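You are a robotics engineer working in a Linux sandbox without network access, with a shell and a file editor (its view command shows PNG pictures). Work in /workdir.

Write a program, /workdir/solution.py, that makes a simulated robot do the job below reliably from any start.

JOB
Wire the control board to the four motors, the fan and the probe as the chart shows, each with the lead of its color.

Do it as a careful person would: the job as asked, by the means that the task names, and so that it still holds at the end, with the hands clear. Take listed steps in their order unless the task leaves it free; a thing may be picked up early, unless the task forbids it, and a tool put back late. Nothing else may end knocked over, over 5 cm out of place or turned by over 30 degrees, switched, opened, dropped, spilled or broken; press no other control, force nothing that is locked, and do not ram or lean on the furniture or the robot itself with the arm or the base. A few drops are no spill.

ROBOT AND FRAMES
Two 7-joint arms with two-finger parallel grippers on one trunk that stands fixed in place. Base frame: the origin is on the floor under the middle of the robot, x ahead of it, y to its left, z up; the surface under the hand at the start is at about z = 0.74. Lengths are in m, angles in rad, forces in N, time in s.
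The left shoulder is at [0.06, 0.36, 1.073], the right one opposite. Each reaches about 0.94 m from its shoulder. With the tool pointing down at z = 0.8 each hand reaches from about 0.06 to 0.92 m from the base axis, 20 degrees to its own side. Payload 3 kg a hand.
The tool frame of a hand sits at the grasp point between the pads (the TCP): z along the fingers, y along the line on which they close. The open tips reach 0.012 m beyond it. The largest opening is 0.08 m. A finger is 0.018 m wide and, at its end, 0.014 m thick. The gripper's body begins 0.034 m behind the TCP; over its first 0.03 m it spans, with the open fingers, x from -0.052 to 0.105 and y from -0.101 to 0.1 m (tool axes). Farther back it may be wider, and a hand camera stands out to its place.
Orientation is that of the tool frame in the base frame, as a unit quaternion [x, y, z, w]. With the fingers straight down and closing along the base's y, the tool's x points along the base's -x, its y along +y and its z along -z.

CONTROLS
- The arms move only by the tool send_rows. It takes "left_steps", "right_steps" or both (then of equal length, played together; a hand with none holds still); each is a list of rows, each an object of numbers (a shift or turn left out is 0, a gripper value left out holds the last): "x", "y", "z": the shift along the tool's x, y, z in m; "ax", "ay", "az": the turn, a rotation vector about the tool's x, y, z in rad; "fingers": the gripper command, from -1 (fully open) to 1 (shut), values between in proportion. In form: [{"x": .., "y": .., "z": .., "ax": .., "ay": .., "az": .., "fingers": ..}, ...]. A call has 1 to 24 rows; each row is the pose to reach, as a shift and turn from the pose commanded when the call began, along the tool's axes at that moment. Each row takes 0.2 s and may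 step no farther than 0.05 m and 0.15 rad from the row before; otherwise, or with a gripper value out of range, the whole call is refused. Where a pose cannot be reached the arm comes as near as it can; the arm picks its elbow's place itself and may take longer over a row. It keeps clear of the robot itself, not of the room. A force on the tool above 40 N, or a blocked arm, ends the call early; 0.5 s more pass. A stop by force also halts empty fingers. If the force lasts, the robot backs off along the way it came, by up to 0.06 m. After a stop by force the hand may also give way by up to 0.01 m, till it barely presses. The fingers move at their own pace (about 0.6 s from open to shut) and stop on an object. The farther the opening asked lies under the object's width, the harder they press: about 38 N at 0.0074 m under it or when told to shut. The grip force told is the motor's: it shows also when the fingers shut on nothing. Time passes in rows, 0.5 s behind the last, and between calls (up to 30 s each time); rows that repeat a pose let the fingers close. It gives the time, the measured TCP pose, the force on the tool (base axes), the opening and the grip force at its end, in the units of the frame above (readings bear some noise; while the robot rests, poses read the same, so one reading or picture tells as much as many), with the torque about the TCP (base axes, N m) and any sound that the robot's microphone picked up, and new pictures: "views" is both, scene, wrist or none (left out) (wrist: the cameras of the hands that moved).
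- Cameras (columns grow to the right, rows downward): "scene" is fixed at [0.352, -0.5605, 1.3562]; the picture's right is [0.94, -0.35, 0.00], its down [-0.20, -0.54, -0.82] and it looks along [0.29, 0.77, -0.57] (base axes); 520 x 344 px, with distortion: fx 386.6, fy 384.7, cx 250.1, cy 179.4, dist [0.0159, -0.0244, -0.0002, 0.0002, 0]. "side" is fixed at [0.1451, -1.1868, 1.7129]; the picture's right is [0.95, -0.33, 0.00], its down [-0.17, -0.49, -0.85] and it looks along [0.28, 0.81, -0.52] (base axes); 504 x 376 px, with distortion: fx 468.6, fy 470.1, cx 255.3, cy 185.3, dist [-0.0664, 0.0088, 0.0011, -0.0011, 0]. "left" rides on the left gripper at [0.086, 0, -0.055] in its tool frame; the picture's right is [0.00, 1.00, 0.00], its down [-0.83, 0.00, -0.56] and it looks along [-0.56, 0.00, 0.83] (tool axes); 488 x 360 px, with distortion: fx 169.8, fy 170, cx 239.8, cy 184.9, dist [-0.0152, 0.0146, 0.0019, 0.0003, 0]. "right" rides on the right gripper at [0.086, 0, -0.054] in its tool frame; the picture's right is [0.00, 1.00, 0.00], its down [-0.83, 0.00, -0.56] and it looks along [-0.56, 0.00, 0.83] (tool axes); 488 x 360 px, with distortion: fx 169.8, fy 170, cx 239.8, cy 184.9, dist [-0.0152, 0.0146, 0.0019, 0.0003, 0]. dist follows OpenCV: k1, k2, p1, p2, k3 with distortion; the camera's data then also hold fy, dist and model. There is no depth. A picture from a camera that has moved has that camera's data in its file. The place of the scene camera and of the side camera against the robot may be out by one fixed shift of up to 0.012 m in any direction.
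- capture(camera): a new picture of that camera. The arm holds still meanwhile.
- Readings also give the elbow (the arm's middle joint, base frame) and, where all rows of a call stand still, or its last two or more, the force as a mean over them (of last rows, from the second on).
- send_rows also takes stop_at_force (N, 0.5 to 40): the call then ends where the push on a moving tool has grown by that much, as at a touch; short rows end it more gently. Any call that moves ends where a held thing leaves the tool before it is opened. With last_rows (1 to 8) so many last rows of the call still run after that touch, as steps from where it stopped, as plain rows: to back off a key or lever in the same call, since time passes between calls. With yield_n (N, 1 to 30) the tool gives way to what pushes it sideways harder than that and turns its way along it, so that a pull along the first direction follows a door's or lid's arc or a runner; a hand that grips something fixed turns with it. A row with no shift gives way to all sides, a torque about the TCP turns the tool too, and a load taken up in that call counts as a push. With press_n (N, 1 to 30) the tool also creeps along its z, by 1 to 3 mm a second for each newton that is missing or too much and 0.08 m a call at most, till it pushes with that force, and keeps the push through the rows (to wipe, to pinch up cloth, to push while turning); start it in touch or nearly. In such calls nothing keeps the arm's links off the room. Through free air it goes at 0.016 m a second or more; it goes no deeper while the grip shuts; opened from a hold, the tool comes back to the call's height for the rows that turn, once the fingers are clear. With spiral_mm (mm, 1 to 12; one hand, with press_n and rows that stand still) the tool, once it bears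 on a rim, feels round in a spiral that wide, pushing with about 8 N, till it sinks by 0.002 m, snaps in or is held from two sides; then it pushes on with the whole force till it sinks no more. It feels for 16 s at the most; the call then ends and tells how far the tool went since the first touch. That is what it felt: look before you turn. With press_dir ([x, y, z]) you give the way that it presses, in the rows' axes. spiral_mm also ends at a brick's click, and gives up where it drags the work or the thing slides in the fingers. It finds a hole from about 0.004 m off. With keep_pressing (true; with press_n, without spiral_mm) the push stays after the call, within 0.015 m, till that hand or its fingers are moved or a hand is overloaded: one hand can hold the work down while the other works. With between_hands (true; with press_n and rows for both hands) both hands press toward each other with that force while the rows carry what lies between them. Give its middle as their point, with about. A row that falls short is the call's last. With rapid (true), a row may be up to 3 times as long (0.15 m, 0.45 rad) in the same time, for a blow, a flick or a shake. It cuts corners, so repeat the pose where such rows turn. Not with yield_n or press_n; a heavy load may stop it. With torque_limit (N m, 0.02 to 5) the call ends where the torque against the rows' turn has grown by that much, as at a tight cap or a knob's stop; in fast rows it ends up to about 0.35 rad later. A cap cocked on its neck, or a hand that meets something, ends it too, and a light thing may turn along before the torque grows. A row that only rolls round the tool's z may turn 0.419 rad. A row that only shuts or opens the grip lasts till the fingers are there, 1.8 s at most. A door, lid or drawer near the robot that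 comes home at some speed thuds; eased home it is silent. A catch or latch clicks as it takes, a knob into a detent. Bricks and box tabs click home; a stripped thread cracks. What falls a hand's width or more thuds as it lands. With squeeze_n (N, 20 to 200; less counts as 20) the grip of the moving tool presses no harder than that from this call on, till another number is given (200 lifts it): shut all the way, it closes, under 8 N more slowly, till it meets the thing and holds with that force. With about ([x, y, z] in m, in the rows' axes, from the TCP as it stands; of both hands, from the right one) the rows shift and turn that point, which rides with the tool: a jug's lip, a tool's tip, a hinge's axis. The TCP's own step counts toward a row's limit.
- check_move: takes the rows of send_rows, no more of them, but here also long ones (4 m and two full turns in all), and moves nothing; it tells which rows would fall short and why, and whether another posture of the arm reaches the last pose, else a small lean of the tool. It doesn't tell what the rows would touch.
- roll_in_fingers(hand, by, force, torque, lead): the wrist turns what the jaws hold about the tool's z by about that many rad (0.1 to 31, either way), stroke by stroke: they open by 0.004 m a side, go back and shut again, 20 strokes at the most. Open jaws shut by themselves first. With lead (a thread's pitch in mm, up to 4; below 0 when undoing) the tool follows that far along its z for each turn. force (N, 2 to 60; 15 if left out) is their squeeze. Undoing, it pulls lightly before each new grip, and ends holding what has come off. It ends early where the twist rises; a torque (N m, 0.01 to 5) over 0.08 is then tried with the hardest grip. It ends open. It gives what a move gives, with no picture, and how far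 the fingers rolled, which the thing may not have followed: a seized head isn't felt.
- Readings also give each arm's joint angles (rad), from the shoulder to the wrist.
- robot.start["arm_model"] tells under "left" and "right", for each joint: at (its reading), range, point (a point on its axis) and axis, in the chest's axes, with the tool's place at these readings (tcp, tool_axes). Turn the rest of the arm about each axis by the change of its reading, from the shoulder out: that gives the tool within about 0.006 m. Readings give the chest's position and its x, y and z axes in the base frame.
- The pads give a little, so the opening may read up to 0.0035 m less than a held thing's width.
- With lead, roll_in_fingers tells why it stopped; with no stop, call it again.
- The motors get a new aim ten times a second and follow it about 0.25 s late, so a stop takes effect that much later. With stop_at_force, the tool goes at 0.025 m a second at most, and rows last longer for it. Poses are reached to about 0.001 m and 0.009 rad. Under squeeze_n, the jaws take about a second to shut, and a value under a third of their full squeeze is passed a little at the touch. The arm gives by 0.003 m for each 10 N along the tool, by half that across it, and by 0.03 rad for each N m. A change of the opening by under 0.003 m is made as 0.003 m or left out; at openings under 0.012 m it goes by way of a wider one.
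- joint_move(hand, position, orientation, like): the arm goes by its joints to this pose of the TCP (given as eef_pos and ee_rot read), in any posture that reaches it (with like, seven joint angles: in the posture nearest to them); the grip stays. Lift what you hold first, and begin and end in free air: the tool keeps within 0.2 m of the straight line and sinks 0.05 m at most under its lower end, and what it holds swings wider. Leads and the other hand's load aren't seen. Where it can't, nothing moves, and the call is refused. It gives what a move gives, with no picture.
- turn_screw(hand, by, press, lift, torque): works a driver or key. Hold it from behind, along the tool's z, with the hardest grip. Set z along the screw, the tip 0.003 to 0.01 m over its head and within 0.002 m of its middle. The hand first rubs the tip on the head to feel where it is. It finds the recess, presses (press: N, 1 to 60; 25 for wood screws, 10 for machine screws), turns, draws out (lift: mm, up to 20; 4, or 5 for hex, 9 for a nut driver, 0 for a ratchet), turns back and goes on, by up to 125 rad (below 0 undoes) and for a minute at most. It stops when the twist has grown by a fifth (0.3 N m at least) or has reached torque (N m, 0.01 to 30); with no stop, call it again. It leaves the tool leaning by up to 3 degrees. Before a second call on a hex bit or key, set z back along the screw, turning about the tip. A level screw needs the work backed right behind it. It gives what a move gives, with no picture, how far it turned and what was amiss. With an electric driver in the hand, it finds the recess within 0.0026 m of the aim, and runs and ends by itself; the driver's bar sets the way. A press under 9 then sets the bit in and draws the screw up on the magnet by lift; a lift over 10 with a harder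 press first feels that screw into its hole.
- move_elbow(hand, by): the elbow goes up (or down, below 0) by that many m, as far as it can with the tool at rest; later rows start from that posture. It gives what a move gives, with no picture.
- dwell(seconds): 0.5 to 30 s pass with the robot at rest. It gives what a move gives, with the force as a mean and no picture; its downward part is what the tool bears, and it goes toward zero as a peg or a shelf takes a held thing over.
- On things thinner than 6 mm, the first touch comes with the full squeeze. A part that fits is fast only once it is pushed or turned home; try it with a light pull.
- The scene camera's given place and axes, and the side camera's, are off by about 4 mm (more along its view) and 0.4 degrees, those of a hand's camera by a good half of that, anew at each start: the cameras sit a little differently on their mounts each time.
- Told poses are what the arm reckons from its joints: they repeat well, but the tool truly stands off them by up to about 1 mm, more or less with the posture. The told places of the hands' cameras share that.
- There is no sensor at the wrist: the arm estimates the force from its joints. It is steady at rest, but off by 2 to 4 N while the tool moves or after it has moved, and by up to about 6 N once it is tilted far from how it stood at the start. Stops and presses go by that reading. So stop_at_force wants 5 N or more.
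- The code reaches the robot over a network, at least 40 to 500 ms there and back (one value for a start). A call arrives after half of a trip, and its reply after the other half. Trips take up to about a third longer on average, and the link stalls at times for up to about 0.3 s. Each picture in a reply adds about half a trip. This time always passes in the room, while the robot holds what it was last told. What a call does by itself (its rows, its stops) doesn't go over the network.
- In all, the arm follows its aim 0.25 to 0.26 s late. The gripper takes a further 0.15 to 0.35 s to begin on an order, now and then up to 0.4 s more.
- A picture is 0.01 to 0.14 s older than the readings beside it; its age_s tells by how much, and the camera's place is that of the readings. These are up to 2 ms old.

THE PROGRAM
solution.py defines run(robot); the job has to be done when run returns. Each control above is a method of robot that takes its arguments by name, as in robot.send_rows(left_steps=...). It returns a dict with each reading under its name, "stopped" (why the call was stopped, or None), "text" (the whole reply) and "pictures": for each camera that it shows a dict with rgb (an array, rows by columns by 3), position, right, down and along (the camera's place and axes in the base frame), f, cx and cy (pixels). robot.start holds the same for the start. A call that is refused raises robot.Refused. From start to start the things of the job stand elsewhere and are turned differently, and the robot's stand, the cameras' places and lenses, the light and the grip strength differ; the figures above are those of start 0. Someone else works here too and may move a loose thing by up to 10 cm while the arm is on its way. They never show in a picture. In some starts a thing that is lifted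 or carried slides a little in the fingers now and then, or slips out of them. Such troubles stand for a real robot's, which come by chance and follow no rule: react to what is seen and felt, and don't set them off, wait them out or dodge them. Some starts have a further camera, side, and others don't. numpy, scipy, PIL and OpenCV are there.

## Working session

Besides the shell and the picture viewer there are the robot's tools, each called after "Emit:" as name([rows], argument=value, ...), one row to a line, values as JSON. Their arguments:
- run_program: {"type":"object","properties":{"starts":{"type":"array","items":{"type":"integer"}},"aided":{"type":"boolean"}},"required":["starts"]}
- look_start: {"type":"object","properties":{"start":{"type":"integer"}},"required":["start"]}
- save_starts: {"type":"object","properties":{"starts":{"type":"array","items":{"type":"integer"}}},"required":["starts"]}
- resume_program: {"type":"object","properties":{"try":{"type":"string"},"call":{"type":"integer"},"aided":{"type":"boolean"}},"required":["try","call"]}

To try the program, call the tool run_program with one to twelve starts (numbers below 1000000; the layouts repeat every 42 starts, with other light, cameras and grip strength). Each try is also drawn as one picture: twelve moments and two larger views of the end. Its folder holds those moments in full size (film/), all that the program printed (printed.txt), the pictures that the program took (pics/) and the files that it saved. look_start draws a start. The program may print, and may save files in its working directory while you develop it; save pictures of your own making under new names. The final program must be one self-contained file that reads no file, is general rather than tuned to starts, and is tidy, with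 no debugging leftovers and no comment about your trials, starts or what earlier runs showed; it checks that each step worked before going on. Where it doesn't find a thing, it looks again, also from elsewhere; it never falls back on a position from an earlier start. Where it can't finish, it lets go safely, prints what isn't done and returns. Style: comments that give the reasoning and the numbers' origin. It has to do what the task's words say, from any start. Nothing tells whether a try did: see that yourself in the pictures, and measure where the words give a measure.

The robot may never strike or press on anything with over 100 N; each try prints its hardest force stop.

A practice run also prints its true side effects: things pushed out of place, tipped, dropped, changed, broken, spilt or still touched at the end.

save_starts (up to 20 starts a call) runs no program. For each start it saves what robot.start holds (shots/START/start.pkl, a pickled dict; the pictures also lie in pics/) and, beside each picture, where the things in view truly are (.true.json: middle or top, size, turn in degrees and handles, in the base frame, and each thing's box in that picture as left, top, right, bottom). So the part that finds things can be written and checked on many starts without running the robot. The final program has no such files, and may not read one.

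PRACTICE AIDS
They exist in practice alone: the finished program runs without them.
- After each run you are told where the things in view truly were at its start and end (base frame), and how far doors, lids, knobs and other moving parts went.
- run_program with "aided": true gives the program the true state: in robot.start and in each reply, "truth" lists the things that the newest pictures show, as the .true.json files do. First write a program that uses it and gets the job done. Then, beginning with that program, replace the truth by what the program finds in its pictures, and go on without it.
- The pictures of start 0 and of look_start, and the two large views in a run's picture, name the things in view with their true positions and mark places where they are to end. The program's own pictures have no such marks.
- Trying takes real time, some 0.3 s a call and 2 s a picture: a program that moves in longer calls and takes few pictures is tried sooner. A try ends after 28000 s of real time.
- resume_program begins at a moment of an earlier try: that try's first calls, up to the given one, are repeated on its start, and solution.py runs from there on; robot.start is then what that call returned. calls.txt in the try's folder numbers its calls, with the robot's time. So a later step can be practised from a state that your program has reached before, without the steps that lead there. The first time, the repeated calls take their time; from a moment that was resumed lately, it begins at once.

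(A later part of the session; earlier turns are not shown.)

Emit:
run_program(starts=[19,20,21,22,24,25,27,28,29,32,33,34])

```text
start 19: the program ran to its end; ended at 725 s after 299 calls; force stops 0; side effects: none; picture: runs/017_start19/film.png
truly, at the start (base frame, m): red lead middle [0.641, 0.52, 0.743]; red plug middle [0.749, 0.448, 0.747], turned -110.0 degrees; red plug middle [0.769, 0.504, 0.747], turned -110.0 degrees; yellow lead middle [0.624, 0.663, 0.743]; yellow plug middle [0.716, 0.571, 0.747], turned -122.0 degrees; yellow plug middle [0.747, 0.622, 0.747], turned -122.0 degrees; green lead middle [0.608, 0.4, 0.743]; green plug middle [0.707, 0.316, 0.747], turned -117.0 degrees; green plug middle [0.734, 0.37, 0.747], turned -117.0 degrees; blue lead middle [0.623, 0.107, 0.743]; blue plug middle [0.747, 0.142, 0.747], turned -87.0 degrees; blue plug middle [0.75, 0.082, 0.747], turned -87.0 degrees; orange lead middle [0.649, -0.093, 0.743]; orange plug middle [0.775, -0.06, 0.747], turned -89.0 degrees; orange plug middle [0.776, -0.12, 0.747], turned -89.0 degrees; white lead middle [0.56, -0.005, 0.743]
truly, at the end (base frame, m): red lead middle [0.681, 0.431, 0.753]; red plug middle [0.799, 0.32, 0.77], turned -90.0 degrees; red plug middle [0.799, 0.545, 0.77], turned -90.0 degrees; yellow lead middle [0.677, 0.377, 0.754]; yellow plug middle [0.799, 0.284, 0.77], turned -90.0 degrees; yellow plug middle [0.799, 0.475, 0.769], turned -90.0 degrees; green lead middle [0.675, 0.33, 0.752]; green plug middle [0.799, 0.248, 0.77], turned -90.0 degrees; green plug middle [0.799, 0.405, 0.77], turned -90.0 degrees; blue lead middle [0.677, 0.132, 0.749]; blue plug middle [0.799, 0.212, 0.769], turned -90.0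 degrees; blue plug middle [0.799, 0.055, 0.77], turned -90.0 degrees; orange lead middle [0.68, 0.074, 0.755]; orange plug middle [0.799, 0.176, 0.77], turned -90.0 degrees; orange plug middle [0.799, -0.015, 0.769], turned -90.0 degrees; white lead middle [0.684, 0.033, 0.756]

start 20: the program ran to its end; ended at 528 s after 207 calls; force stops 0; side effects: none; picture: runs/017_start20/film.png
truly, at the start (base frame, m): red lead middle [0.551, 0.376, 0.743]; red plug middle [0.68, 0.379, 0.747], turned -76.0 degrees; red plug middle [0.666, 0.437, 0.747], turned -76.0 degrees; yellow lead middle [0.587, 0.49, 0.743]; yellow plug middle [0.716, 0.493, 0.747], turned -75.0 degrees; yellow plug middle [0.701, 0.551, 0.747], turned -75.0 degrees; green lead middle [0.557, 0.259, 0.743]; green plug middle [0.69, 0.265, 0.747], turned -71.0 degrees; green plug middle [0.67, 0.322, 0.747], turned -71.0 degrees; blue lead middle [0.495, 0.13, 0.744]; blue plug middle [0.581, 0.212, 0.747], turned -63.0 degrees; blue plug middle [0.635, 0.161, 0.747], turned -71.0 degrees; orange lead middle [0.513, -0.161, 0.743]; orange plug middle [0.594, -0.06, 0.747], turned -52.0 degrees; orange plug middle [0.631, -0.107, 0.747], turned -52.0 degrees; white lead middle [0.5, 0.106, 0.745]
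truly, at the end (base frame, m): red lead middle [0.632, 0.42, 0.753]; red plug middle [0.749, 0.32, 0.77], turned -90.0 degrees; red plug middle [0.749, 0.545, 0.77], turned -90.0 degrees; yellow lead middle [0.628, 0.387, 0.754]; yellow plug middle [0.749, 0.284, 0.77], turned -90.0 degrees; yellow plug middle [0.749, 0.475, 0.77], turned -90.0 degrees; green lead middle [0.625, 0.335, 0.753]; green plug middle [0.749, 0.248, 0.77], turned -90.0 degrees; green plug middle [0.749, 0.405, 0.77], turned -90.0 degrees; blue lead middle [0.627, 0.122, 0.752]; blue plug middle [0.749, 0.212, 0.769], turned -89.0 degrees; blue plug middle [0.749, 0.055, 0.769], turned -90.0 degrees; orange lead middle [0.627, 0.083, 0.754]; orange plug middle [0.749, 0.176, 0.77], turned -90.0 degrees; orange plug middle [0.749, -0.015, 0.77], turned -90.0 degrees; white lead middle [0.654, 0.013, 0.756]

start 21: the program ran to its end; ended at 579 s after 232 calls; force stops 0; side effects: none; picture: runs/017_start21/film.png
truly, at the start (base frame, m): red lead middle [0.529, 0.339, 0.743]; red plug middle [0.657, 0.364, 0.747], turned -66.0 degrees; red plug middle [0.632, 0.419, 0.747], turned -66.0 degrees; yellow lead middle [0.506, 0.499, 0.743]; yellow plug middle [0.635, 0.482, 0.747], turned -84.0 degrees; yellow plug middle [0.628, 0.542, 0.747], turned -84.0 degrees; green lead middle [0.563, 0.161, 0.743]; green plug middle [0.689, 0.197, 0.747], turned -62.0 degrees; green plug middle [0.657, 0.248, 0.747], turned -61.0 degrees; blue lead middle [0.527, 0.091, 0.744]; blue plug middle [0.655, 0.113, 0.747], turned -94.0 degrees; blue plug middle [0.651, 0.053, 0.747], turned -93.0 degrees; orange lead middle [0.489, -0.074, 0.743]; orange plug middle [0.612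, -0.118, 0.747], turned -123.0 degrees; orange plug middle [0.579, -0.168, 0.747], turned -123.0 degrees; white lead middle [0.541, -0.057, 0.744]
truly, at the end (base frame, m): red lead middle [0.634, 0.364, 0.753]; red plug middle [0.749, 0.27, 0.77], turned -90.0 degrees; red plug middle [0.749, 0.495, 0.77], turned -89.0 degrees; yellow lead middle [0.629, 0.349, 0.755]; yellow plug middle [0.749, 0.234, 0.77], turned -90.0 degrees; yellow plug middle [0.749, 0.425, 0.77], turned -90.0 degrees; green lead middle [0.628, 0.259, 0.752]; green plug middle [0.749, 0.198, 0.77], turned -90.0 degrees; green plug middle [0.749, 0.355, 0.77], turned -90.0 degrees; blue lead middle [0.626, 0.081, 0.751]; blue plug middle [0.749, 0.162, 0.77], turned -90.0 degrees; blue plug middle [0.749, 0.005, 0.77], turned -90.0 degrees; orange lead middle [0.63, 0.027, 0.755]; orange plug middle [0.749, 0.126, 0.77], turned -90.0 degrees; orange plug middle [0.749, -0.065, 0.77], turned -90.0 degrees; white lead middle [0.641, -0.007, 0.754]

start 22: the program ran to its end; ended at 596 s after 205 calls; force stops 0; side effects: none; picture: runs/017_start22/film.png
truly, at the start (base frame, m): red lead middle [0.629, 0.348, 0.743]; red plug middle [0.747, 0.294, 0.747], turned -101.0 degrees; red plug middle [0.759, 0.353, 0.747], turned -101.0 degrees; yellow lead middle [0.605, 0.547, 0.743]; yellow plug middle [0.726, 0.5, 0.747], turned -98.0 degrees; yellow plug middle [0.734, 0.559, 0.747], turned -98.0 degrees; green lead middle [0.574, 0.242, 0.743]; green plug middle [0.693, 0.19, 0.747], turned -100.0 degrees; green plug middle [0.704, 0.249, 0.747], turned -100.0 degrees; blue lead middle [0.559, 0.118, 0.743]; blue plug middle [0.689, 0.123, 0.747],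 turned -101.0 degrees; blue plug middle [0.677, 0.064, 0.747], turned -101.0 degrees; orange lead middle [0.536, -0.152, 0.743]; orange plug middle [0.664, -0.175, 0.747], turned -113.0 degrees; orange plug middle [0.641, -0.23, 0.747], turned -113.0 degrees; white lead middle [0.625, -0.178, 0.748]
truly, at the end (base frame, m): red lead middle [0.681, 0.331, 0.753]; red plug middle [0.799, 0.22, 0.77], turned -90.0 degrees; red plug middle [0.799, 0.445, 0.77], turned -90.0 degrees; yellow lead middle [0.677, 0.277, 0.755]; yellow plug middle [0.799, 0.184, 0.77], turned -90.0 degrees; yellow plug middle [0.799, 0.375, 0.77], turned -90.0 degrees; green lead middle [0.676, 0.222, 0.752]; green plug middle [0.799, 0.148, 0.77], turned -90.0 degrees; green plug middle [0.799, 0.305, 0.77], turned -90.0 degrees; blue lead middle [0.675, 0.037, 0.753]; blue plug middle [0.799, 0.112, 0.77], turned -90.0 degrees; blue plug middle [0.799, -0.045, 0.769], turned -90.0 degrees; orange lead middle [0.677, -0.017, 0.755]; orange plug middle [0.799, 0.076, 0.77], turned -90.0 degrees; orange plug middle [0.799, -0.115, 0.77], turned -90.0 degrees; white lead middle [0.68, -0.075, 0.754]

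start 24: the program ran to its end; ended at 545 s after 221 calls; force stops 0; side effects: none; picture: runs/017_start24/film.png
truly, at the start (base frame, m): red lead middle [0.623, 0.379, 0.743]; red plug middle [0.728, 0.308, 0.747], turned -108.0 degrees; red plug middle [0.754, 0.363, 0.747], turned -111.0 degrees; yellow lead middle [0.573, 0.427, 0.744]; yellow plug middle [0.697, 0.469, 0.747], turned -58.0 degrees; yellow plug middle [0.664, 0.519, 0.747], turned -57.0 degrees; green lead middle [0.609, 0.18, 0.744]; green plug middle [0.741, 0.185, 0.747], turned -72.0 degrees; green plug middle [0.721, 0.242, 0.747], turned -79.0 degrees; blue lead middle [0.593, 0.153, 0.743]; blue plug middle [0.719, 0.102, 0.747], turned -118.0 degrees; blue plug middle [0.678, 0.067, 0.747], turned -122.0 degrees; orange lead middle [0.505, -0.222, 0.741]; orange plug middle [0.63, -0.188, 0.747], turned -89.0 degrees; orange plug middle [0.633, -0.249, 0.747], turned -88.0 degrees; white lead middle [0.627, -0.155, 0.743]
truly, at the end (base frame, m): red lead middle [0.681, 0.335, 0.753]; red plug middle [0.799, 0.22, 0.77], turned -90.0 degrees; red plug middle [0.799, 0.445, 0.77], turned -90.0 degrees; yellow lead middle [0.677, 0.276, 0.754]; yellow plug middle [0.799, 0.184, 0.77], turned -90.0 degrees; yellow plug middle [0.799, 0.375, 0.77], turned -90.0 degrees; green lead middle [0.68, 0.203, 0.753]; green plug middle [0.799, 0.148, 0.77], turned -90.0 degrees; green plug middle [0.799, 0.305, 0.77], turned -90.0 degrees; blue lead middle [0.677, 0.046, 0.753]; blue plug middle [0.799, 0.112, 0.77], turned -90.0 degrees; blue plug middle [0.799, -0.045, 0.77], turned -90.0 degrees; orange lead middle [0.678, -0.017, 0.755]; orange plug middle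 [0.799, 0.076, 0.77], turned -90.0 degrees; orange plug middle [0.8, -0.115, 0.77], turned -90.0 degrees; white lead middle [0.681, -0.078, 0.752]

start 25: the program ran to its end; ended at 647 s after 257 calls; force stops 0; side effects: none; picture: runs/017_start25/film.png
truly, at the start (base frame, m): red lead middle [0.581, 0.52, 0.744]; red plug middle [0.706, 0.447, 0.747], turned -113.0 degrees; red plug middle [0.701, 0.529, 0.747], turned -104.0 degrees; yellow lead middle [0.561, 0.629, 0.743]; yellow plug middle [0.645, 0.53, 0.747], turned -123.0 degrees; yellow plug middle [0.68, 0.579, 0.747], turned -126.0 degrees; green lead middle [0.611, 0.26, 0.744]; green plug middle [0.749, 0.26, 0.747], turned -80.0 degrees; green plug middle [0.72, 0.312, 0.747], turned -81.0 degrees; blue lead middle [0.596, 0.227, 0.744]; blue plug middle [0.717, 0.18, 0.747], turned -124.0 degrees; blue plug middle [0.683, 0.131, 0.747], turned -122.0 degrees; orange lead middle [0.509, -0.072, 0.742]; orange plug middle [0.638, -0.049, 0.747], turned -92.0 degrees; orange plug middle [0.632, -0.109, 0.747], turned -93.0 degrees; white lead middle [0.628, -0.017, 0.743]
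truly, at the end (base frame, m): red lead middle [0.681, 0.435, 0.753]; red plug middle [0.799, 0.32, 0.77], turned -90.0 degrees; red plug middle [0.799, 0.545, 0.77], turned -90.0 degrees; yellow lead middle [0.677, 0.376, 0.755]; yellow plug middle [0.799, 0.284, 0.77], turned -90.0 degrees; yellow plug middle [0.799, 0.475, 0.77], turned -90.0 degrees; green lead middle [0.677, 0.315, 0.752]; green plug middle [0.799, 0.248, 0.77], turned -90.0 degrees; green plug middle [0.799, 0.405, 0.77], turned -90.0 degrees; blue lead middle [0.681, 0.157, 0.752]; blue plug middle [0.799, 0.212, 0.77], turned -90.0 degrees; blue plug middle [0.799, 0.055, 0.77], turned -90.0 degrees; orange lead middle [0.678, 0.083, 0.754]; orange plug middle [0.799, 0.176, 0.77], turned -90.0 degrees; orange plug middle [0.799, -0.015, 0.77], turned -90.0 degrees; white lead middle [0.681, 0.027, 0.753]

start 27: the program ran to its end; ended at 702 s after 275 calls; force stops 0; side effects: none; picture: runs/017_start27/film.png
truly, at the start (base frame, m): red lead middle [0.498, 0.344, 0.743]; red plug middle [0.656, 0.318, 0.747], turned -99.0 degrees; red plug middle [0.586, 0.407, 0.747], turned -79.0 degrees; yellow lead middle [0.519, 0.455, 0.743]; yellow plug middle [0.641, 0.427, 0.747], turned -90.0 degrees; yellow plug middle [0.649, 0.481, 0.747], turned -92.0 degrees; green lead middle [0.571, 0.236, 0.743]; green plug middle [0.656, 0.141, 0.747], turned -125.0 degrees; green plug middle [0.694, 0.187, 0.747], turned -122.0 degrees; blue lead middle [0.582, 0.111, 0.743]; blue plug middle [0.71, 0.09, 0.747], turned -113.0 degrees; blue plug middle [0.687, 0.035, 0.747], turned -113.0 degrees; orange lead middle [0.608, -0.179, 0.743]; orange plug middle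 [0.727, -0.233, 0.747], turned -128.0 degrees; orange plug middle [0.69, -0.28, 0.747], turned -128.0 degrees; white lead middle [0.542, -0.003, 0.743]
truly, at the end (base frame, m): red lead middle [0.635, 0.311, 0.754]; red plug middle [0.749, 0.22, 0.77], turned -90.0 degrees; red plug middle [0.749, 0.445, 0.77], turned -88.0 degrees; yellow lead middle [0.629, 0.298, 0.754]; yellow plug middle [0.749, 0.184, 0.77], turned -90.0 degrees; yellow plug middle [0.749, 0.375, 0.77], turned -90.0 degrees; green lead middle [0.627, 0.21, 0.752]; green plug middle [0.749, 0.148, 0.77], turned -90.0 degrees; green plug middle [0.749, 0.305, 0.77], turned -90.0 degrees; blue lead middle [0.625, 0.036, 0.753]; blue plug middle [0.749, 0.112, 0.77], turned -90.0 degrees; blue plug middle [0.749, -0.045, 0.77], turned -90.0 degrees; orange lead middle [0.628, -0.016, 0.755]; orange plug middle [0.749, 0.076, 0.77], turned -90.0 degrees; orange plug middle [0.749, -0.115, 0.77], turned -90.0 degrees; white lead middle [0.631, -0.069, 0.752]

start 28: the program ran to its end; ended at 597 s after 224 calls; force stops 0; side effects: none; picture: runs/017_start28/film.png
truly, at the start (base frame, m): red lead middle [0.552, 0.339, 0.745]; red plug middle [0.689, 0.344, 0.747], turned -81.0 degrees; red plug middle [0.66, 0.392, 0.747], turned -75.0 degrees; yellow lead middle [0.468, 0.447, 0.742]; yellow plug middle [0.595, 0.42, 0.747], turned -88.0 degrees; yellow plug middle [0.593, 0.48, 0.747], turned -88.0 degrees; green lead middle [0.558, 0.275, 0.743]; green plug middle [0.675, 0.218, 0.747], turned -102.0 degrees; green plug middle [0.688, 0.277, 0.747], turned -102.0 degrees; blue lead middle [0.533, 0.124, 0.743]; blue plug middle [0.661, 0.104, 0.747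], turned -112.0 degrees; blue plug middle [0.638, 0.049, 0.747], turned -112.0 degrees; orange lead middle [0.514, -0.286, 0.743]; orange plug middle [0.605, -0.193, 0.747], turned -58.0 degrees; orange plug middle [0.637, -0.244, 0.747], turned -58.0 degrees; white lead middle [0.572, -0.01, 0.743]
truly, at the end (base frame, m): red lead middle [0.635, 0.315, 0.753]; red plug middle [0.749, 0.22, 0.77], turned -90.0 degrees; red plug middle [0.749, 0.445, 0.77], turned -90.0 degrees; yellow lead middle [0.627, 0.291, 0.753]; yellow plug middle [0.749, 0.185, 0.769], turned -91.0 degrees; yellow plug middle [0.749, 0.375, 0.77], turned -90.0 degrees; green lead middle [0.625, 0.23, 0.751]; green plug middle [0.749, 0.148, 0.77], turned -90.0 degrees; green plug middle [0.749, 0.305, 0.77], turned -90.0 degrees; blue lead middle [0.625, 0.038, 0.752]; blue plug middle [0.749, 0.112, 0.77], turned -90.0 degrees; blue plug middle [0.749, -0.045, 0.769], turned -90.0 degrees; orange lead middle [0.627, -0.017, 0.754]; orange plug middle [0.749, 0.076, 0.77], turned -90.0 degrees; orange plug middle [0.749, -0.115, 0.77], turned -90.0 degrees; white lead middle [0.631, -0.074, 0.752]

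start 29: the program ran to its end; ended at 726 s after 259 calls; force stops 0; side effects: none; picture: runs/017_start29/film.png
truly, at the start (base frame, m): red lead middle [0.531, 0.366, 0.743]; red plug middle [0.644, 0.304, 0.747], turned -105.0 degrees; red plug middle [0.66, 0.362, 0.747], turned -105.0 degrees; yellow lead middle [0.609, 0.446, 0.743]; yellow plug middle [0.743, 0.433, 0.747], turned -66.0 degrees; yellow plug middle [0.719, 0.488, 0.747], turned -66.0 degrees; green lead middle [0.629, 0.188, 0.743]; green plug middle [0.759, 0.196, 0.747], turned -73.0 degrees; green plug middle [0.742, 0.253, 0.747], turned -73.0 degrees; blue lead middle [0.611, 0.056, 0.743]; blue plug middle [0.74, 0.069, 0.747], turned -98.0 degrees; blue plug middle [0.731, 0.009, 0.747], turned -98.0 degrees; orange lead middle [0.624, -0.297, 0.743]; orange plug middle [0.74, -0.239, 0.747], turned -77.0 degrees; orange plug middle [0.754, -0.298, 0.747], turned -77.0 degrees; white lead middle [0.61, -0.103, 0.743]
truly, at the end (base frame, m): red lead middle [0.691, 0.305, 0.756]; red plug middle [0.799, 0.22, 0.77], turned -90.0 degrees; red plug middle [0.799, 0.445, 0.77], turned -89.0 degrees; yellow lead middle [0.678, 0.294, 0.756]; yellow plug middle [0.799, 0.184, 0.77], turned -90.0 degrees; yellow plug middle [0.799, 0.375, 0.77], turned -90.0 degrees; green lead middle [0.675, 0.226, 0.752]; green plug middle [0.799, 0.148, 0.77], turned -90.0 degrees; green plug middle [0.799, 0.305, 0.77], turned -90.0 degrees; blue lead middle [0.676, 0.037, 0.751]; blue plug middle [0.799, 0.112, 0.77], turned -90.0 degrees; blue plug middle [0.799, -0.045, 0.77], turned -90.0 degrees; orange lead middle [0.677, -0.017, 0.754]; orange plug middle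 [0.799, 0.076, 0.77], turned -90.0 degrees; orange plug middle [0.799, -0.115, 0.769], turned -90.0 degrees; white lead middle [0.681, -0.069, 0.753]

start 32: the program ran to its end; ended at 621 s after 235 calls; force stops 0; side effects: none; picture: runs/017_start32/film.png
truly, at the start (base frame, m): red lead middle [0.593, 0.384, 0.743]; red plug middle [0.692, 0.3, 0.747], turned -117.0 degrees; red plug middle [0.719, 0.353, 0.747], turned -117.0 degrees; yellow lead middle [0.48, 0.362, 0.743]; yellow plug middle [0.608, 0.353, 0.747], turned -80.0 degrees; yellow plug middle [0.601, 0.413, 0.747], turned -80.0 degrees; green lead middle [0.563, 0.203, 0.743]; green plug middle [0.651, 0.107, 0.747], turned -124.0 degrees; green plug middle [0.685, 0.157, 0.747], turned -124.0 degrees; blue lead middle [0.54, 0.074, 0.743]; blue plug middle [0.668, 0.054, 0.747], turned -112.0 degrees; blue plug middle [0.645, -0.002, 0.747], turned -112.0 degrees; orange lead middle [0.54, -0.302, 0.743]; orange plug middle [0.661, -0.263, 0.747], turned -90.0 degrees; orange plug middle [0.671, -0.325, 0.747], turned -86.0 degrees; white lead middle [0.572, -0.212, 0.744]
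truly, at the end (base frame, m): red lead middle [0.63, 0.285, 0.752]; red plug middle [0.749, 0.17, 0.77], turned -91.0 degrees; red plug middle [0.749, 0.395, 0.769], turned -90.0 degrees; yellow lead middle [0.628, 0.228, 0.753]; yellow plug middle [0.749, 0.134, 0.77], turned -90.0 degrees; yellow plug middle [0.749, 0.325, 0.77], turned -90.0 degrees; green lead middle [0.626, 0.174, 0.752]; green plug middle [0.749, 0.098, 0.77], turned -90.0 degrees; green plug middle [0.749, 0.255, 0.77], turned -90.0 degrees; blue lead middle [0.626, -0.013, 0.752]; blue plug middle [0.749, 0.062, 0.77], turned -90.0 degrees; blue plug middle [0.749, -0.095, 0.77], turned -90.0 degrees; orange lead middle [0.63, -0.089, 0.755]; orange plug middle [0.749, 0.026, 0.77], turned -90.0 degrees; orange plug middle [0.749, -0.165, 0.77], turned -90.0 degrees; white lead middle [0.632, -0.115, 0.753]

start 33: the program ran to its end; ended at 726 s after 246 calls; force stops 0; side effects: none; picture: runs/017_start33/film.png
truly, at the start (base frame, m): red lead middle [0.623, 0.291, 0.744]; red plug middle [0.747, 0.328, 0.747], turned -57.0 degrees; red plug middle [0.717, 0.38, 0.747], turned -62.0 degrees; yellow lead middle [0.612, 0.501, 0.743]; yellow plug middle [0.74, 0.477, 0.747], turned -87.0 degrees; yellow plug middle [0.737, 0.537, 0.747], turned -87.0 degrees; green lead middle [0.577, 0.271, 0.743]; green plug middle [0.663, 0.166, 0.747], turned -130.0 degrees; green plug middle [0.706, 0.242, 0.747], turned -116.0 degrees; blue lead middle [0.59, 0.073, 0.743]; blue plug middle [0.714, 0.11, 0.747], turned -87.0 degrees; blue plug middle [0.717, 0.05, 0.747], turned -87.0 degrees; orange lead middle [0.577, -0.144, 0.744]; orange plug middle [0.716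, -0.163, 0.747], turned -104.0 degrees; orange plug middle [0.678, -0.197, 0.747], turned -105.0 degrees; white lead middle [0.599, -0.056, 0.743]
truly, at the end (base frame, m): red lead middle [0.683, 0.367, 0.754]; red plug middle [0.799, 0.27, 0.77], turned -90.0 degrees; red plug middle [0.799, 0.495, 0.77], turned -89.0 degrees; yellow lead middle [0.678, 0.344, 0.754]; yellow plug middle [0.799, 0.234, 0.77], turned -90.0 degrees; yellow plug middle [0.799, 0.425, 0.77], turned -90.0 degrees; green lead middle [0.676, 0.274, 0.752]; green plug middle [0.799, 0.198, 0.77], turned -90.0 degrees; green plug middle [0.799, 0.355, 0.77], turned -90.0 degrees; blue lead middle [0.676, 0.073, 0.752]; blue plug middle [0.799, 0.162, 0.77], turned -90.0 degrees; blue plug middle [0.799, 0.005, 0.77], turned -90.0 degrees; orange lead middle [0.677, 0.033, 0.755]; orange plug middle [0.799, 0.126, 0.77], turned -90.0 degrees; orange plug middle [0.799, -0.065, 0.77], turned -90.0 degrees; white lead middle [0.681, -0.02, 0.753]

start 34: the program ran to its end; ended at 685 s after 257 calls; force stops 0; side effects: none; picture: runs/017_start34/film.png
truly, at the start (base frame, m): red lead middle [0.584, 0.336, 0.744]; red plug middle [0.705, 0.288, 0.747], turned -98.0 degrees; red plug middle [0.713, 0.348, 0.747], turned -98.0 degrees; yellow lead middle [0.624, 0.545, 0.743]; yellow plug middle [0.748, 0.504, 0.747], turned -95.0 degrees; yellow plug middle [0.753, 0.564, 0.747], turned -95.0 degrees; green lead middle [0.634, 0.269, 0.743]; green plug middle [0.761, 0.243, 0.747], turned -88.0 degrees; green plug middle [0.759, 0.303, 0.747], turned -88.0 degrees; blue lead middle [0.619, 0.132, 0.743]; blue plug middle [0.734, 0.194, 0.747],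 turned -75.0 degrees; blue plug middle [0.749, 0.136, 0.747], turned -75.0 degrees; orange lead middle [0.57, -0.2, 0.743]; orange plug middle [0.691, -0.153, 0.747], turned -86.0 degrees; orange plug middle [0.699, -0.213, 0.747], turned -84.0 degrees; white lead middle [0.602, -0.118, 0.744]
truly, at the end (base frame, m): red lead middle [0.681, 0.33, 0.754]; red plug middle [0.799, 0.22, 0.77], turned -90.0 degrees; red plug middle [0.799, 0.445, 0.77], turned -90.0 degrees; yellow lead middle [0.677, 0.277, 0.755]; yellow plug middle [0.799, 0.184, 0.77], turned -90.0 degrees; yellow plug middle [0.799, 0.375, 0.77], turned -90.0 degrees; green lead middle [0.676, 0.232, 0.752]; green plug middle [0.799, 0.148, 0.77], turned -90.0 degrees; green plug middle [0.799, 0.305, 0.77], turned -90.0 degrees; blue lead middle [0.675, 0.028, 0.754]; blue plug middle [0.799, 0.112, 0.77], turned -90.0 degrees; blue plug middle [0.799, -0.045, 0.77], turned -90.0 degrees; orange lead middle [0.68, -0.031, 0.753]; orange plug middle [0.799, 0.076, 0.77], turned -90.0 degrees; orange plug middle [0.799, -0.115, 0.77], turned -90.0 degrees; white lead middle [0.681, -0.064, 0.753]
```

```bash
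cd /workdir && python tr.py 17 res | paste - - ; for d in runs/017_*; do echo $d; grep -E "Trying|Not done|PRESS|Traceback|thud|pop|CHECK .* white|push [0-9]+ False" $d/trace.txt | grep -v "push 16 False" | cut -c1-200; done
```

```text
== runs/017_start19	RESULT 12 17 725.0
== runs/017_start20	RESULT 12 12 528.1
== runs/017_start21	RESULT 12 14 578.4
== runs/017_start22	RESULT 12 12 595.3
== runs/017_start24	RESULT 12 13 544.6
== runs/017_start25	RESULT 12 15 647.3
== runs/017_start27	RESULT 12 15 702.2
== runs/017_start28	RESULT 12 12 596.7
== runs/017_start29	RESULT 12 14 726.2
== runs/017_start32	RESULT 12 13 620.5
== runs/017_start33	RESULT 12 15 725.3
== runs/017_start34	RESULT 12 15 684.9
runs/017_start19
[166] Trying again: the plug is tipped in the fingers.
[297] CHECK -0.32 white [-0.3 -1.2  0.4] 0.81
[297] CHECK -0.09 white [-0.3 -0.2 -0.5] 0.55
runs/017_start20
[137] push 30 False [2.3 0.2 0.6]
[205] CHECK -0.09 white [ 0.4 -1.  -0.4] 0.5
[205] CHECK -0.32 white [ 0.7 -0.3 -0.2] 0.77
runs/017_start21
[230] CHECK -0.32 white [-0.1  0.4 -1.5] 0.81
[230] CHECK -0.09 white [-0.6 -0.6 -1.6] 0.58
runs/017_start22
[203] CHECK -0.32 white [-0.  -0.5 -1.1] 0.81
[203] CHECK -0.09 white [ 0.5 -0.4 -0.2] 0.69
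runs/017_start24
[219] CHECK -0.32 white [ 0.5 -0.  -0.4] 0.74
[219] CHECK -0.09 white [-0.1 -1.8 -0.2] 0.58
runs/017_start25
[255] CHECK -0.32 white [ 0.  -0.2 -0.2] 0.81
[255] CHECK -0.09 white [-0.1  0.2 -0.1] 0.61
runs/017_start27
[25] push 30 False [ 5.7 -0.1 -0.1]
[26] push 30 False [ 8.1 -0.1  0.3]
[273] CHECK -0.32 white [-0.1 -0.5 -0.5] 0.77
[273] CHECK -0.09 white [ 0.3 -1.1 -0.6] 0.52
runs/017_start28
[178] push 30 False [ 6.3  0.  -0.6]
[179] push 30 False [ 6.5  0.  -0.8]
[222] CHECK -0.32 white [ 0.2 -0.8 -0.2] 0.71
[222] CHECK -0.09 white [ 0.  -0.1 -0.9] 0.61
runs/017_start29
[164] push 30 False [ 2.  -0.3 -0.1]
[165] push 30 False [ 2.1 -0.1 -0.5]
[169] push 28 False [-9.6  6.6 -3. ]
[176] Trying again: the plug does not go in.
[244] push 30 False [ 4.  -0.4 -1.3]
[252] CHECK -0.32 white [-0.3  0.1  0.1] 0.81
[252] CHECK -0.09 white [ 0.1 -1.  -0.6] 0.61
[257] CHECK -0.32 white [-0.3  0.   0.2] 0.7
[257] CHECK -0.09 white [ 0.5  0.  -0.3] 0.61
runs/017_start32
[188] push 30 False [7.3 0.2 1. ]
[189] push 30 False [7.6 0.2 1. ]
[233] CHECK -0.32 white [ 0.9  0.3 -0.8] 0.84
[233] CHECK -0.09 white [-0.7 -0.  -0.1] 0.7
runs/017_start33
[141] Trying again: the fingers shut on nothing.
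[152] Trying again: the fingers came down on something.
[244] CHECK -0.32 white [-0.2 -0.9 -0.3] 0.9
[244] CHECK -0.09 white [ 0.4 -0.3  0.5] 0.7
runs/017_start34
[64] Trying again: the plug is tipped in the fingers.
[255] CHECK -0.32 white [ 0.  -0.6 -0.3] 0.81
[255] CHECK -0.09 white [ 0.3  0.4 -0.1] 0.7
```

View /workdir/runs/017_start20/film.png

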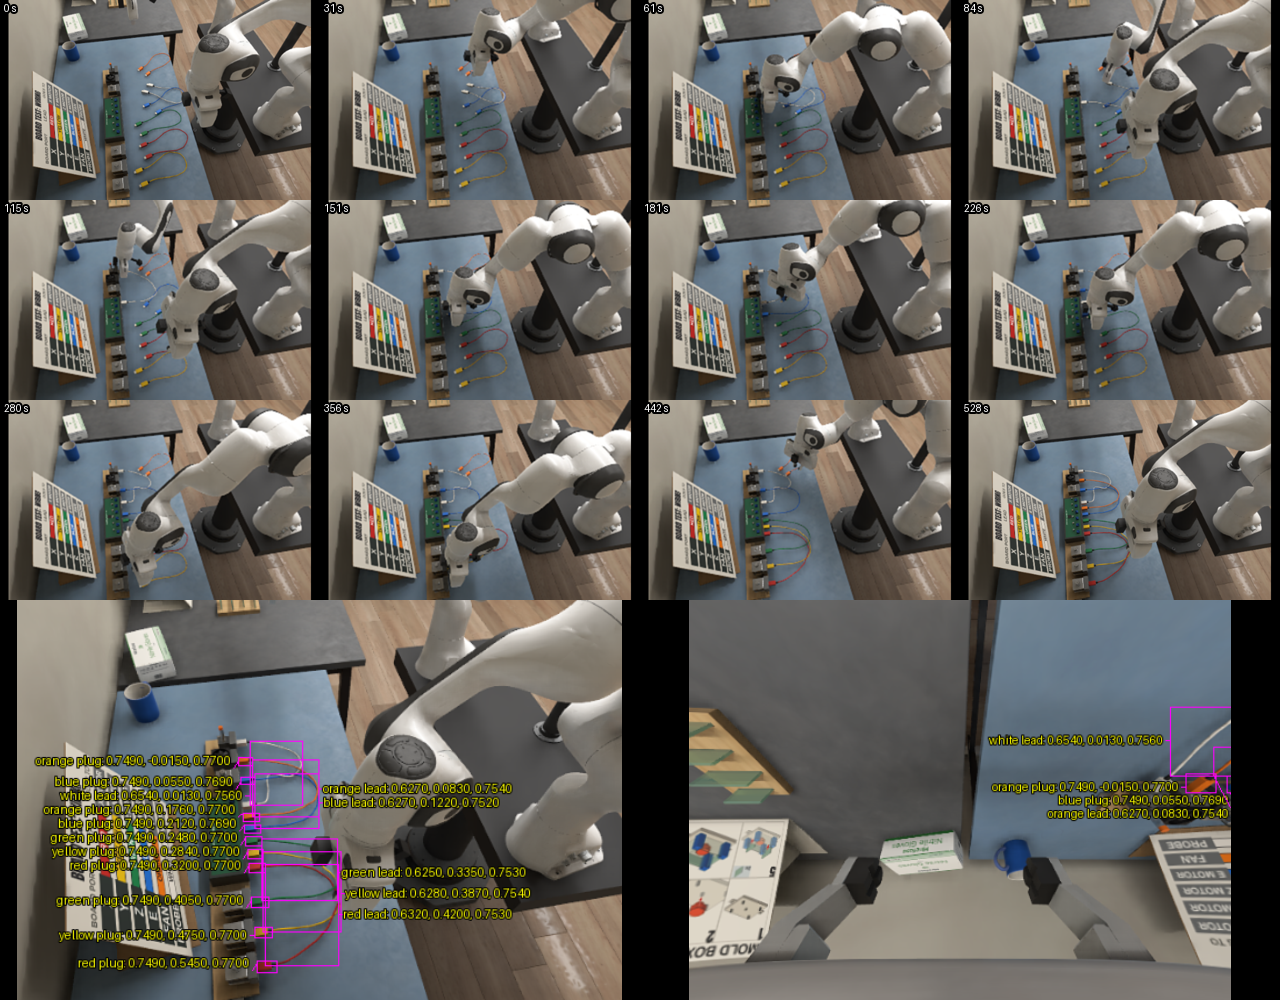

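```bash
cd /workdir && show(){ echo "== $1"; awk -v a=$2 -v b=$3 '{n=substr($1,2)+0; if($1 ~ /^\[/ && n>=a && n<=b) print}' runs/$1/trace.txt | sed 's/stopped in row [0-9]* ([a-z]* hand): the force on the tool changed by as much as was asked.*/STOP/' | cut -c1-230; }; show 017_start27 15 32; show 017_start28 168 186; show 017_start32 178 196; show 017_start29 152 178; show 017_start29 234 259
```

```text
== 017_start27
[16] lying red [-176.1  275.1  -23.4] [11.6 -3.6  1.6] 0.94 1.0
[16] grip True 0.0
[19] gap 0.0149
[22] held [-0.7 -0.   0.6] [-0.1  1.9] 1.0 socket [ 0.  -0.  -0.6] 0.88
[24]      left [-16.   -0.1   0.2] [-0.8, -1.0, 1.7] 0.0149 ["STOP
[24] push 16 False [ 4.  -0.1  0.2]
[25]      left [-14.3  -0.1  -0.1] [-3.9, -0.8, 4.1] 0.0149 ["STOP
[25] push 30 False [ 5.7 -0.1 -0.1]
[26]      left [-11.9  -0.1   0.3] [-0.6, -1.0, 3.6] 0.0149 ["STOP
[26] push 30 False [ 8.1 -0.1  0.3]
[28] held [-1.2 -0.3 -0.4] [0.2 6.5] 0.94 socket [-0.  -0.2 -0.6] 0.86
[30]      left [14.  -0.3  3.1] [-1.3, 0.4, 2.9] 0.0149 ['the left tool went since the first touch: [0.007, 0.0, 0.0035]', 'heard: snap', 'stopped in row 4 (left hand): it sank and bears again, or is held from two sides; the comma
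[30] push 28 True [-1.3  0.4  2.9]
== 017_start28
[169] lying yellow [-162.1  348.3  -23.6] [66.4 -1.8 -4.2] 0.91 0.89
[169] grip True 0.0
[172] gap 0.0153
[175] held [-0.9  0.   0.2] [0.4 9.1] 1.0 socket [ 0.  -0.4 -0.4] 0.83
[177]      left [-16.   -0.2   0.7] [-1.5, 0.5, 2.7] 0.0152 ["STOP
[177] push 16 False [ 4.  -0.2  0.7]
[178]      left [-13.7  -0.   -0.6] [0.3, 0.5, 0.4] 0.0152 ["STOP
[178] push 30 False [ 6.3  0.  -0.6]
[179]      left [-13.5  -0.   -0.8] [-2.1, 1.1, 0.7] 0.0152 ["STOP
[179] push 30 False [ 6.5  0.  -0.8]
[181] held [-2.9 -0.1  1.3] [ 0.4 10.7] 0.97 socket [ 0.  -0.4 -0.2] 0.83
[183]      left [14.2 -0.2  2.5] [-3.5, -1.7, 2.4] 0.0152 ['the left tool went since the first touch: [0.0075, 0.0002, 0.0021]', 'heard: snap', 'stopped in row 4 (left hand): it sank and bears again, or is held from two sides; the
[183] push 28 True [-3.5 -1.7  2.4]
[186] scan [('orange', -158, -324, 34, 85), ('orange', -127, -375, 30, 79)] {('red', 'green'): 12}
[186] CONNECT orange -0.054 left
== 017_start32
[179] lying red [-70.4 222.  -23.1] [-25.1  -3.1  -3.6] 0.75 0.79
[179] grip True 0.0
[182] gap 0.0152
[185] held [-0.2 -0.4  1.1] [-0.2  9.2] 0.88 socket [ 0.  -0.4 -1. ] 0.55
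[187]      left [-15.1   0.4   1.4] [-1.9, 1.3, 1.3] 0.0152 ["STOP
[187] push 16 False [4.9 0.4 1.4]
[188]      left [-12.7   0.2   1. ] [-4.4, 1.4, 3.9] 0.0152 ["STOP
[188] push 30 False [7.3 0.2 1. ]
[189]      left [-12.4   0.2   1. ] [-3.4, 1.6, 3.4] 0.0152 ["STOP
[189] push 30 False [7.6 0.2 1. ]
[191] held [-0.8 -0.1  1.6] [-0.5 11.1] 0.91 socket [ 0.  -0.2 -0.4] 0.64
[193]      left [13.3  0.4  2. ] [-3.6, 1.7, 2.5] 0.0152 ['the left tool went since the first touch: [0.0075, 0.0004, 0.0019]', 'heard: snap', 'stopped in row 4 (left hand): it sank and bears again, or is held from two sides; the 
[193] push 28 True [-3.6  1.7  2.5]
== 017_start29
[152] scan [('orange', -73, -370, 15, 84), ('orange', -60, -429, 11, 81), ('yellow', -93, 351, 79, 84)] {('white', 'orange'): 1}
[152] CONNECT yellow 0.24 left
[155] lying yellow [-91.9 350.4 -22.1] [75.  -2.1  0.4] 0.92 0.99
[155] grip True 0.34
[158] gap 0.0153
[161] held [ 0.1  0.1 -0.8] [-0.4  1.3] 0.94 socket [ 0.  -0.2  0.2] 0.94
[163]      left [-18.2  -0.3   0. ] [1.8, 1.2, 3.3] 0.0151 ["STOP
[163] push 16 False [ 1.8 -0.3  0. ]
[164]      left [-18.   -0.3  -0.1] [-3.8, -0.9, 4.1] 0.0151 ["STOP
[164] push 30 False [ 2.  -0.3 -0.1]
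[165]      left [-17.9  -0.1  -0.5] [-5.5, -1.2, 2.4] 0.0151 ["STOP
[165] push 30 False [ 2.1 -0.1 -0.5]
[167] held [ 0.  -0.1 -1. ] [0.1 2.9] 1.0 socket [-0.  -0.4 -0.4] 0.92
[169]      left [11.5  0.9  4.8] [-9.6, 6.6, -3.0] 0.0151 ['the left tool went since the first touch: [0.0055, 0.0014, 0.0043]']
[169] push 28 False [-9.6  6.6 -3. ]
[170]      left [ 3.6 -4.7  4.6] [0.0, 1.9, 0.8] 0.0151 []
[170] put [-123.3  237.7  -12. ] 34.38 0.5
[172]      left [ 1.3 -1.9  4.7] [0.7, 1.6, 3.3] 0.0151 ["STOP
[176] Trying again: the plug does not go in.
== 017_start29
[235] lying orange [ -79.  -368.   -22.9] [-61.   -2.8   1.7] 0.91 0.99
[235] grip True 0.34
[238] gap 0.0155
[241] held [-0.9 -0.3  1.5] [0.1 1.8] 0.97 socket [-0.   0.8  0.4] 0.93
[243]      right [-19.    0.2  -0.6] [-1.5, 0.6, -0.6] 0.0153 ["STOP
[243] push 16 False [ 1.   0.2 -0.6]
[244]      right [-16.   -0.4  -1.3] [7.0, 2.1, -3.8] 0.0153 ["STOP
[244] push 30 False [ 4.  -0.4 -1.3]
[245]      right [-11.   -0.5  -0.8] [-0.2, 0.6, -0.6] 0.0153 ['heard: snap', "STOP
[245] push 30 True [ 9.  -0.5 -0.8]
[252] CHECK 0.17 green [ 2.  -1.1 -1.2] 0.93
[252] CHECK -0.32 white [-0.3  0.1  0.1] 0.81
[252] CHECK -0.17 blue [-0.2  0.5  0.1] 1.0
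[252] CHECK -0.09 white [ 0.1 -1.  -0.6] 0.61
[252] CHECK 0.09 red [ 0.7  0.3 -0.3] 1.0
[252] CHECK 0.32 red [ 0.8 -0.1 -0.7] 1.0
[252] CHECK 0.24 yellow [-0.9 -0.3  1. ] 1.0
[252] CHECK -0.24 orange [-2.1  0.3  1.2] 1.0
[252] CHECK -0.018 blue [ 0.8 -0.8 -0.4] 0.85
[252] CHECK 0.054 yellow [ 0.3 -0.1  0. ] 1.0
[252] CHECK -0.054 orange [ 0.5 -0.5 -0.2] 0.9
[252] CHECK 0.018 green [ 0.3 -0.3  0. ] 0.97
[257] CHECK 0.17 green [ 1.6 -0.4 -0.5] 0.8
[257] CHECK -0.32 white [-0.3  0.   0.2] 0.7
[257] CHECK -0.17 blue [-0.3  0.2  0.2] 1.0
[257] CHECK -0.09 white [ 0.5  0.  -0.3] 0.61
[257] CHECK 0.09 red [ 0.6 -0.  -0.2] 1.0
[257] CHECK 0.32 red [ 0.6 -0.8 -0.5] 1.0
[257] CHECK 0.24 yellow [ 2.4 -1.9 -1.6] 0.72
[257] CHECK -0.24 orange [-0.3 -0.4 -0.6] 0.78
[257] CHECK -0.018 blue [ 1.4 -0.8 -0.8] 0.83
[257] CHECK 0.054 yellow [-0.1 -0.3  0.4] 1.0
[257] CHECK -0.054 orange [ 1.  -0.7 -0.5] 0.93
[257] CHECK 0.018 green [ 0.6 -0.3 -0.2] 0.88
[259] RESULT 12 14 726.2
```

```bash
cd /workdir && python -c "
s=[37,38,39,56,73,78,1001,2023,3047,5040,77785,123456]
print([x%42 for x in s])"
```

```text
[37, 38, 39, 14, 31, 36, 35, 7, 23, 0, 1, 18]
```

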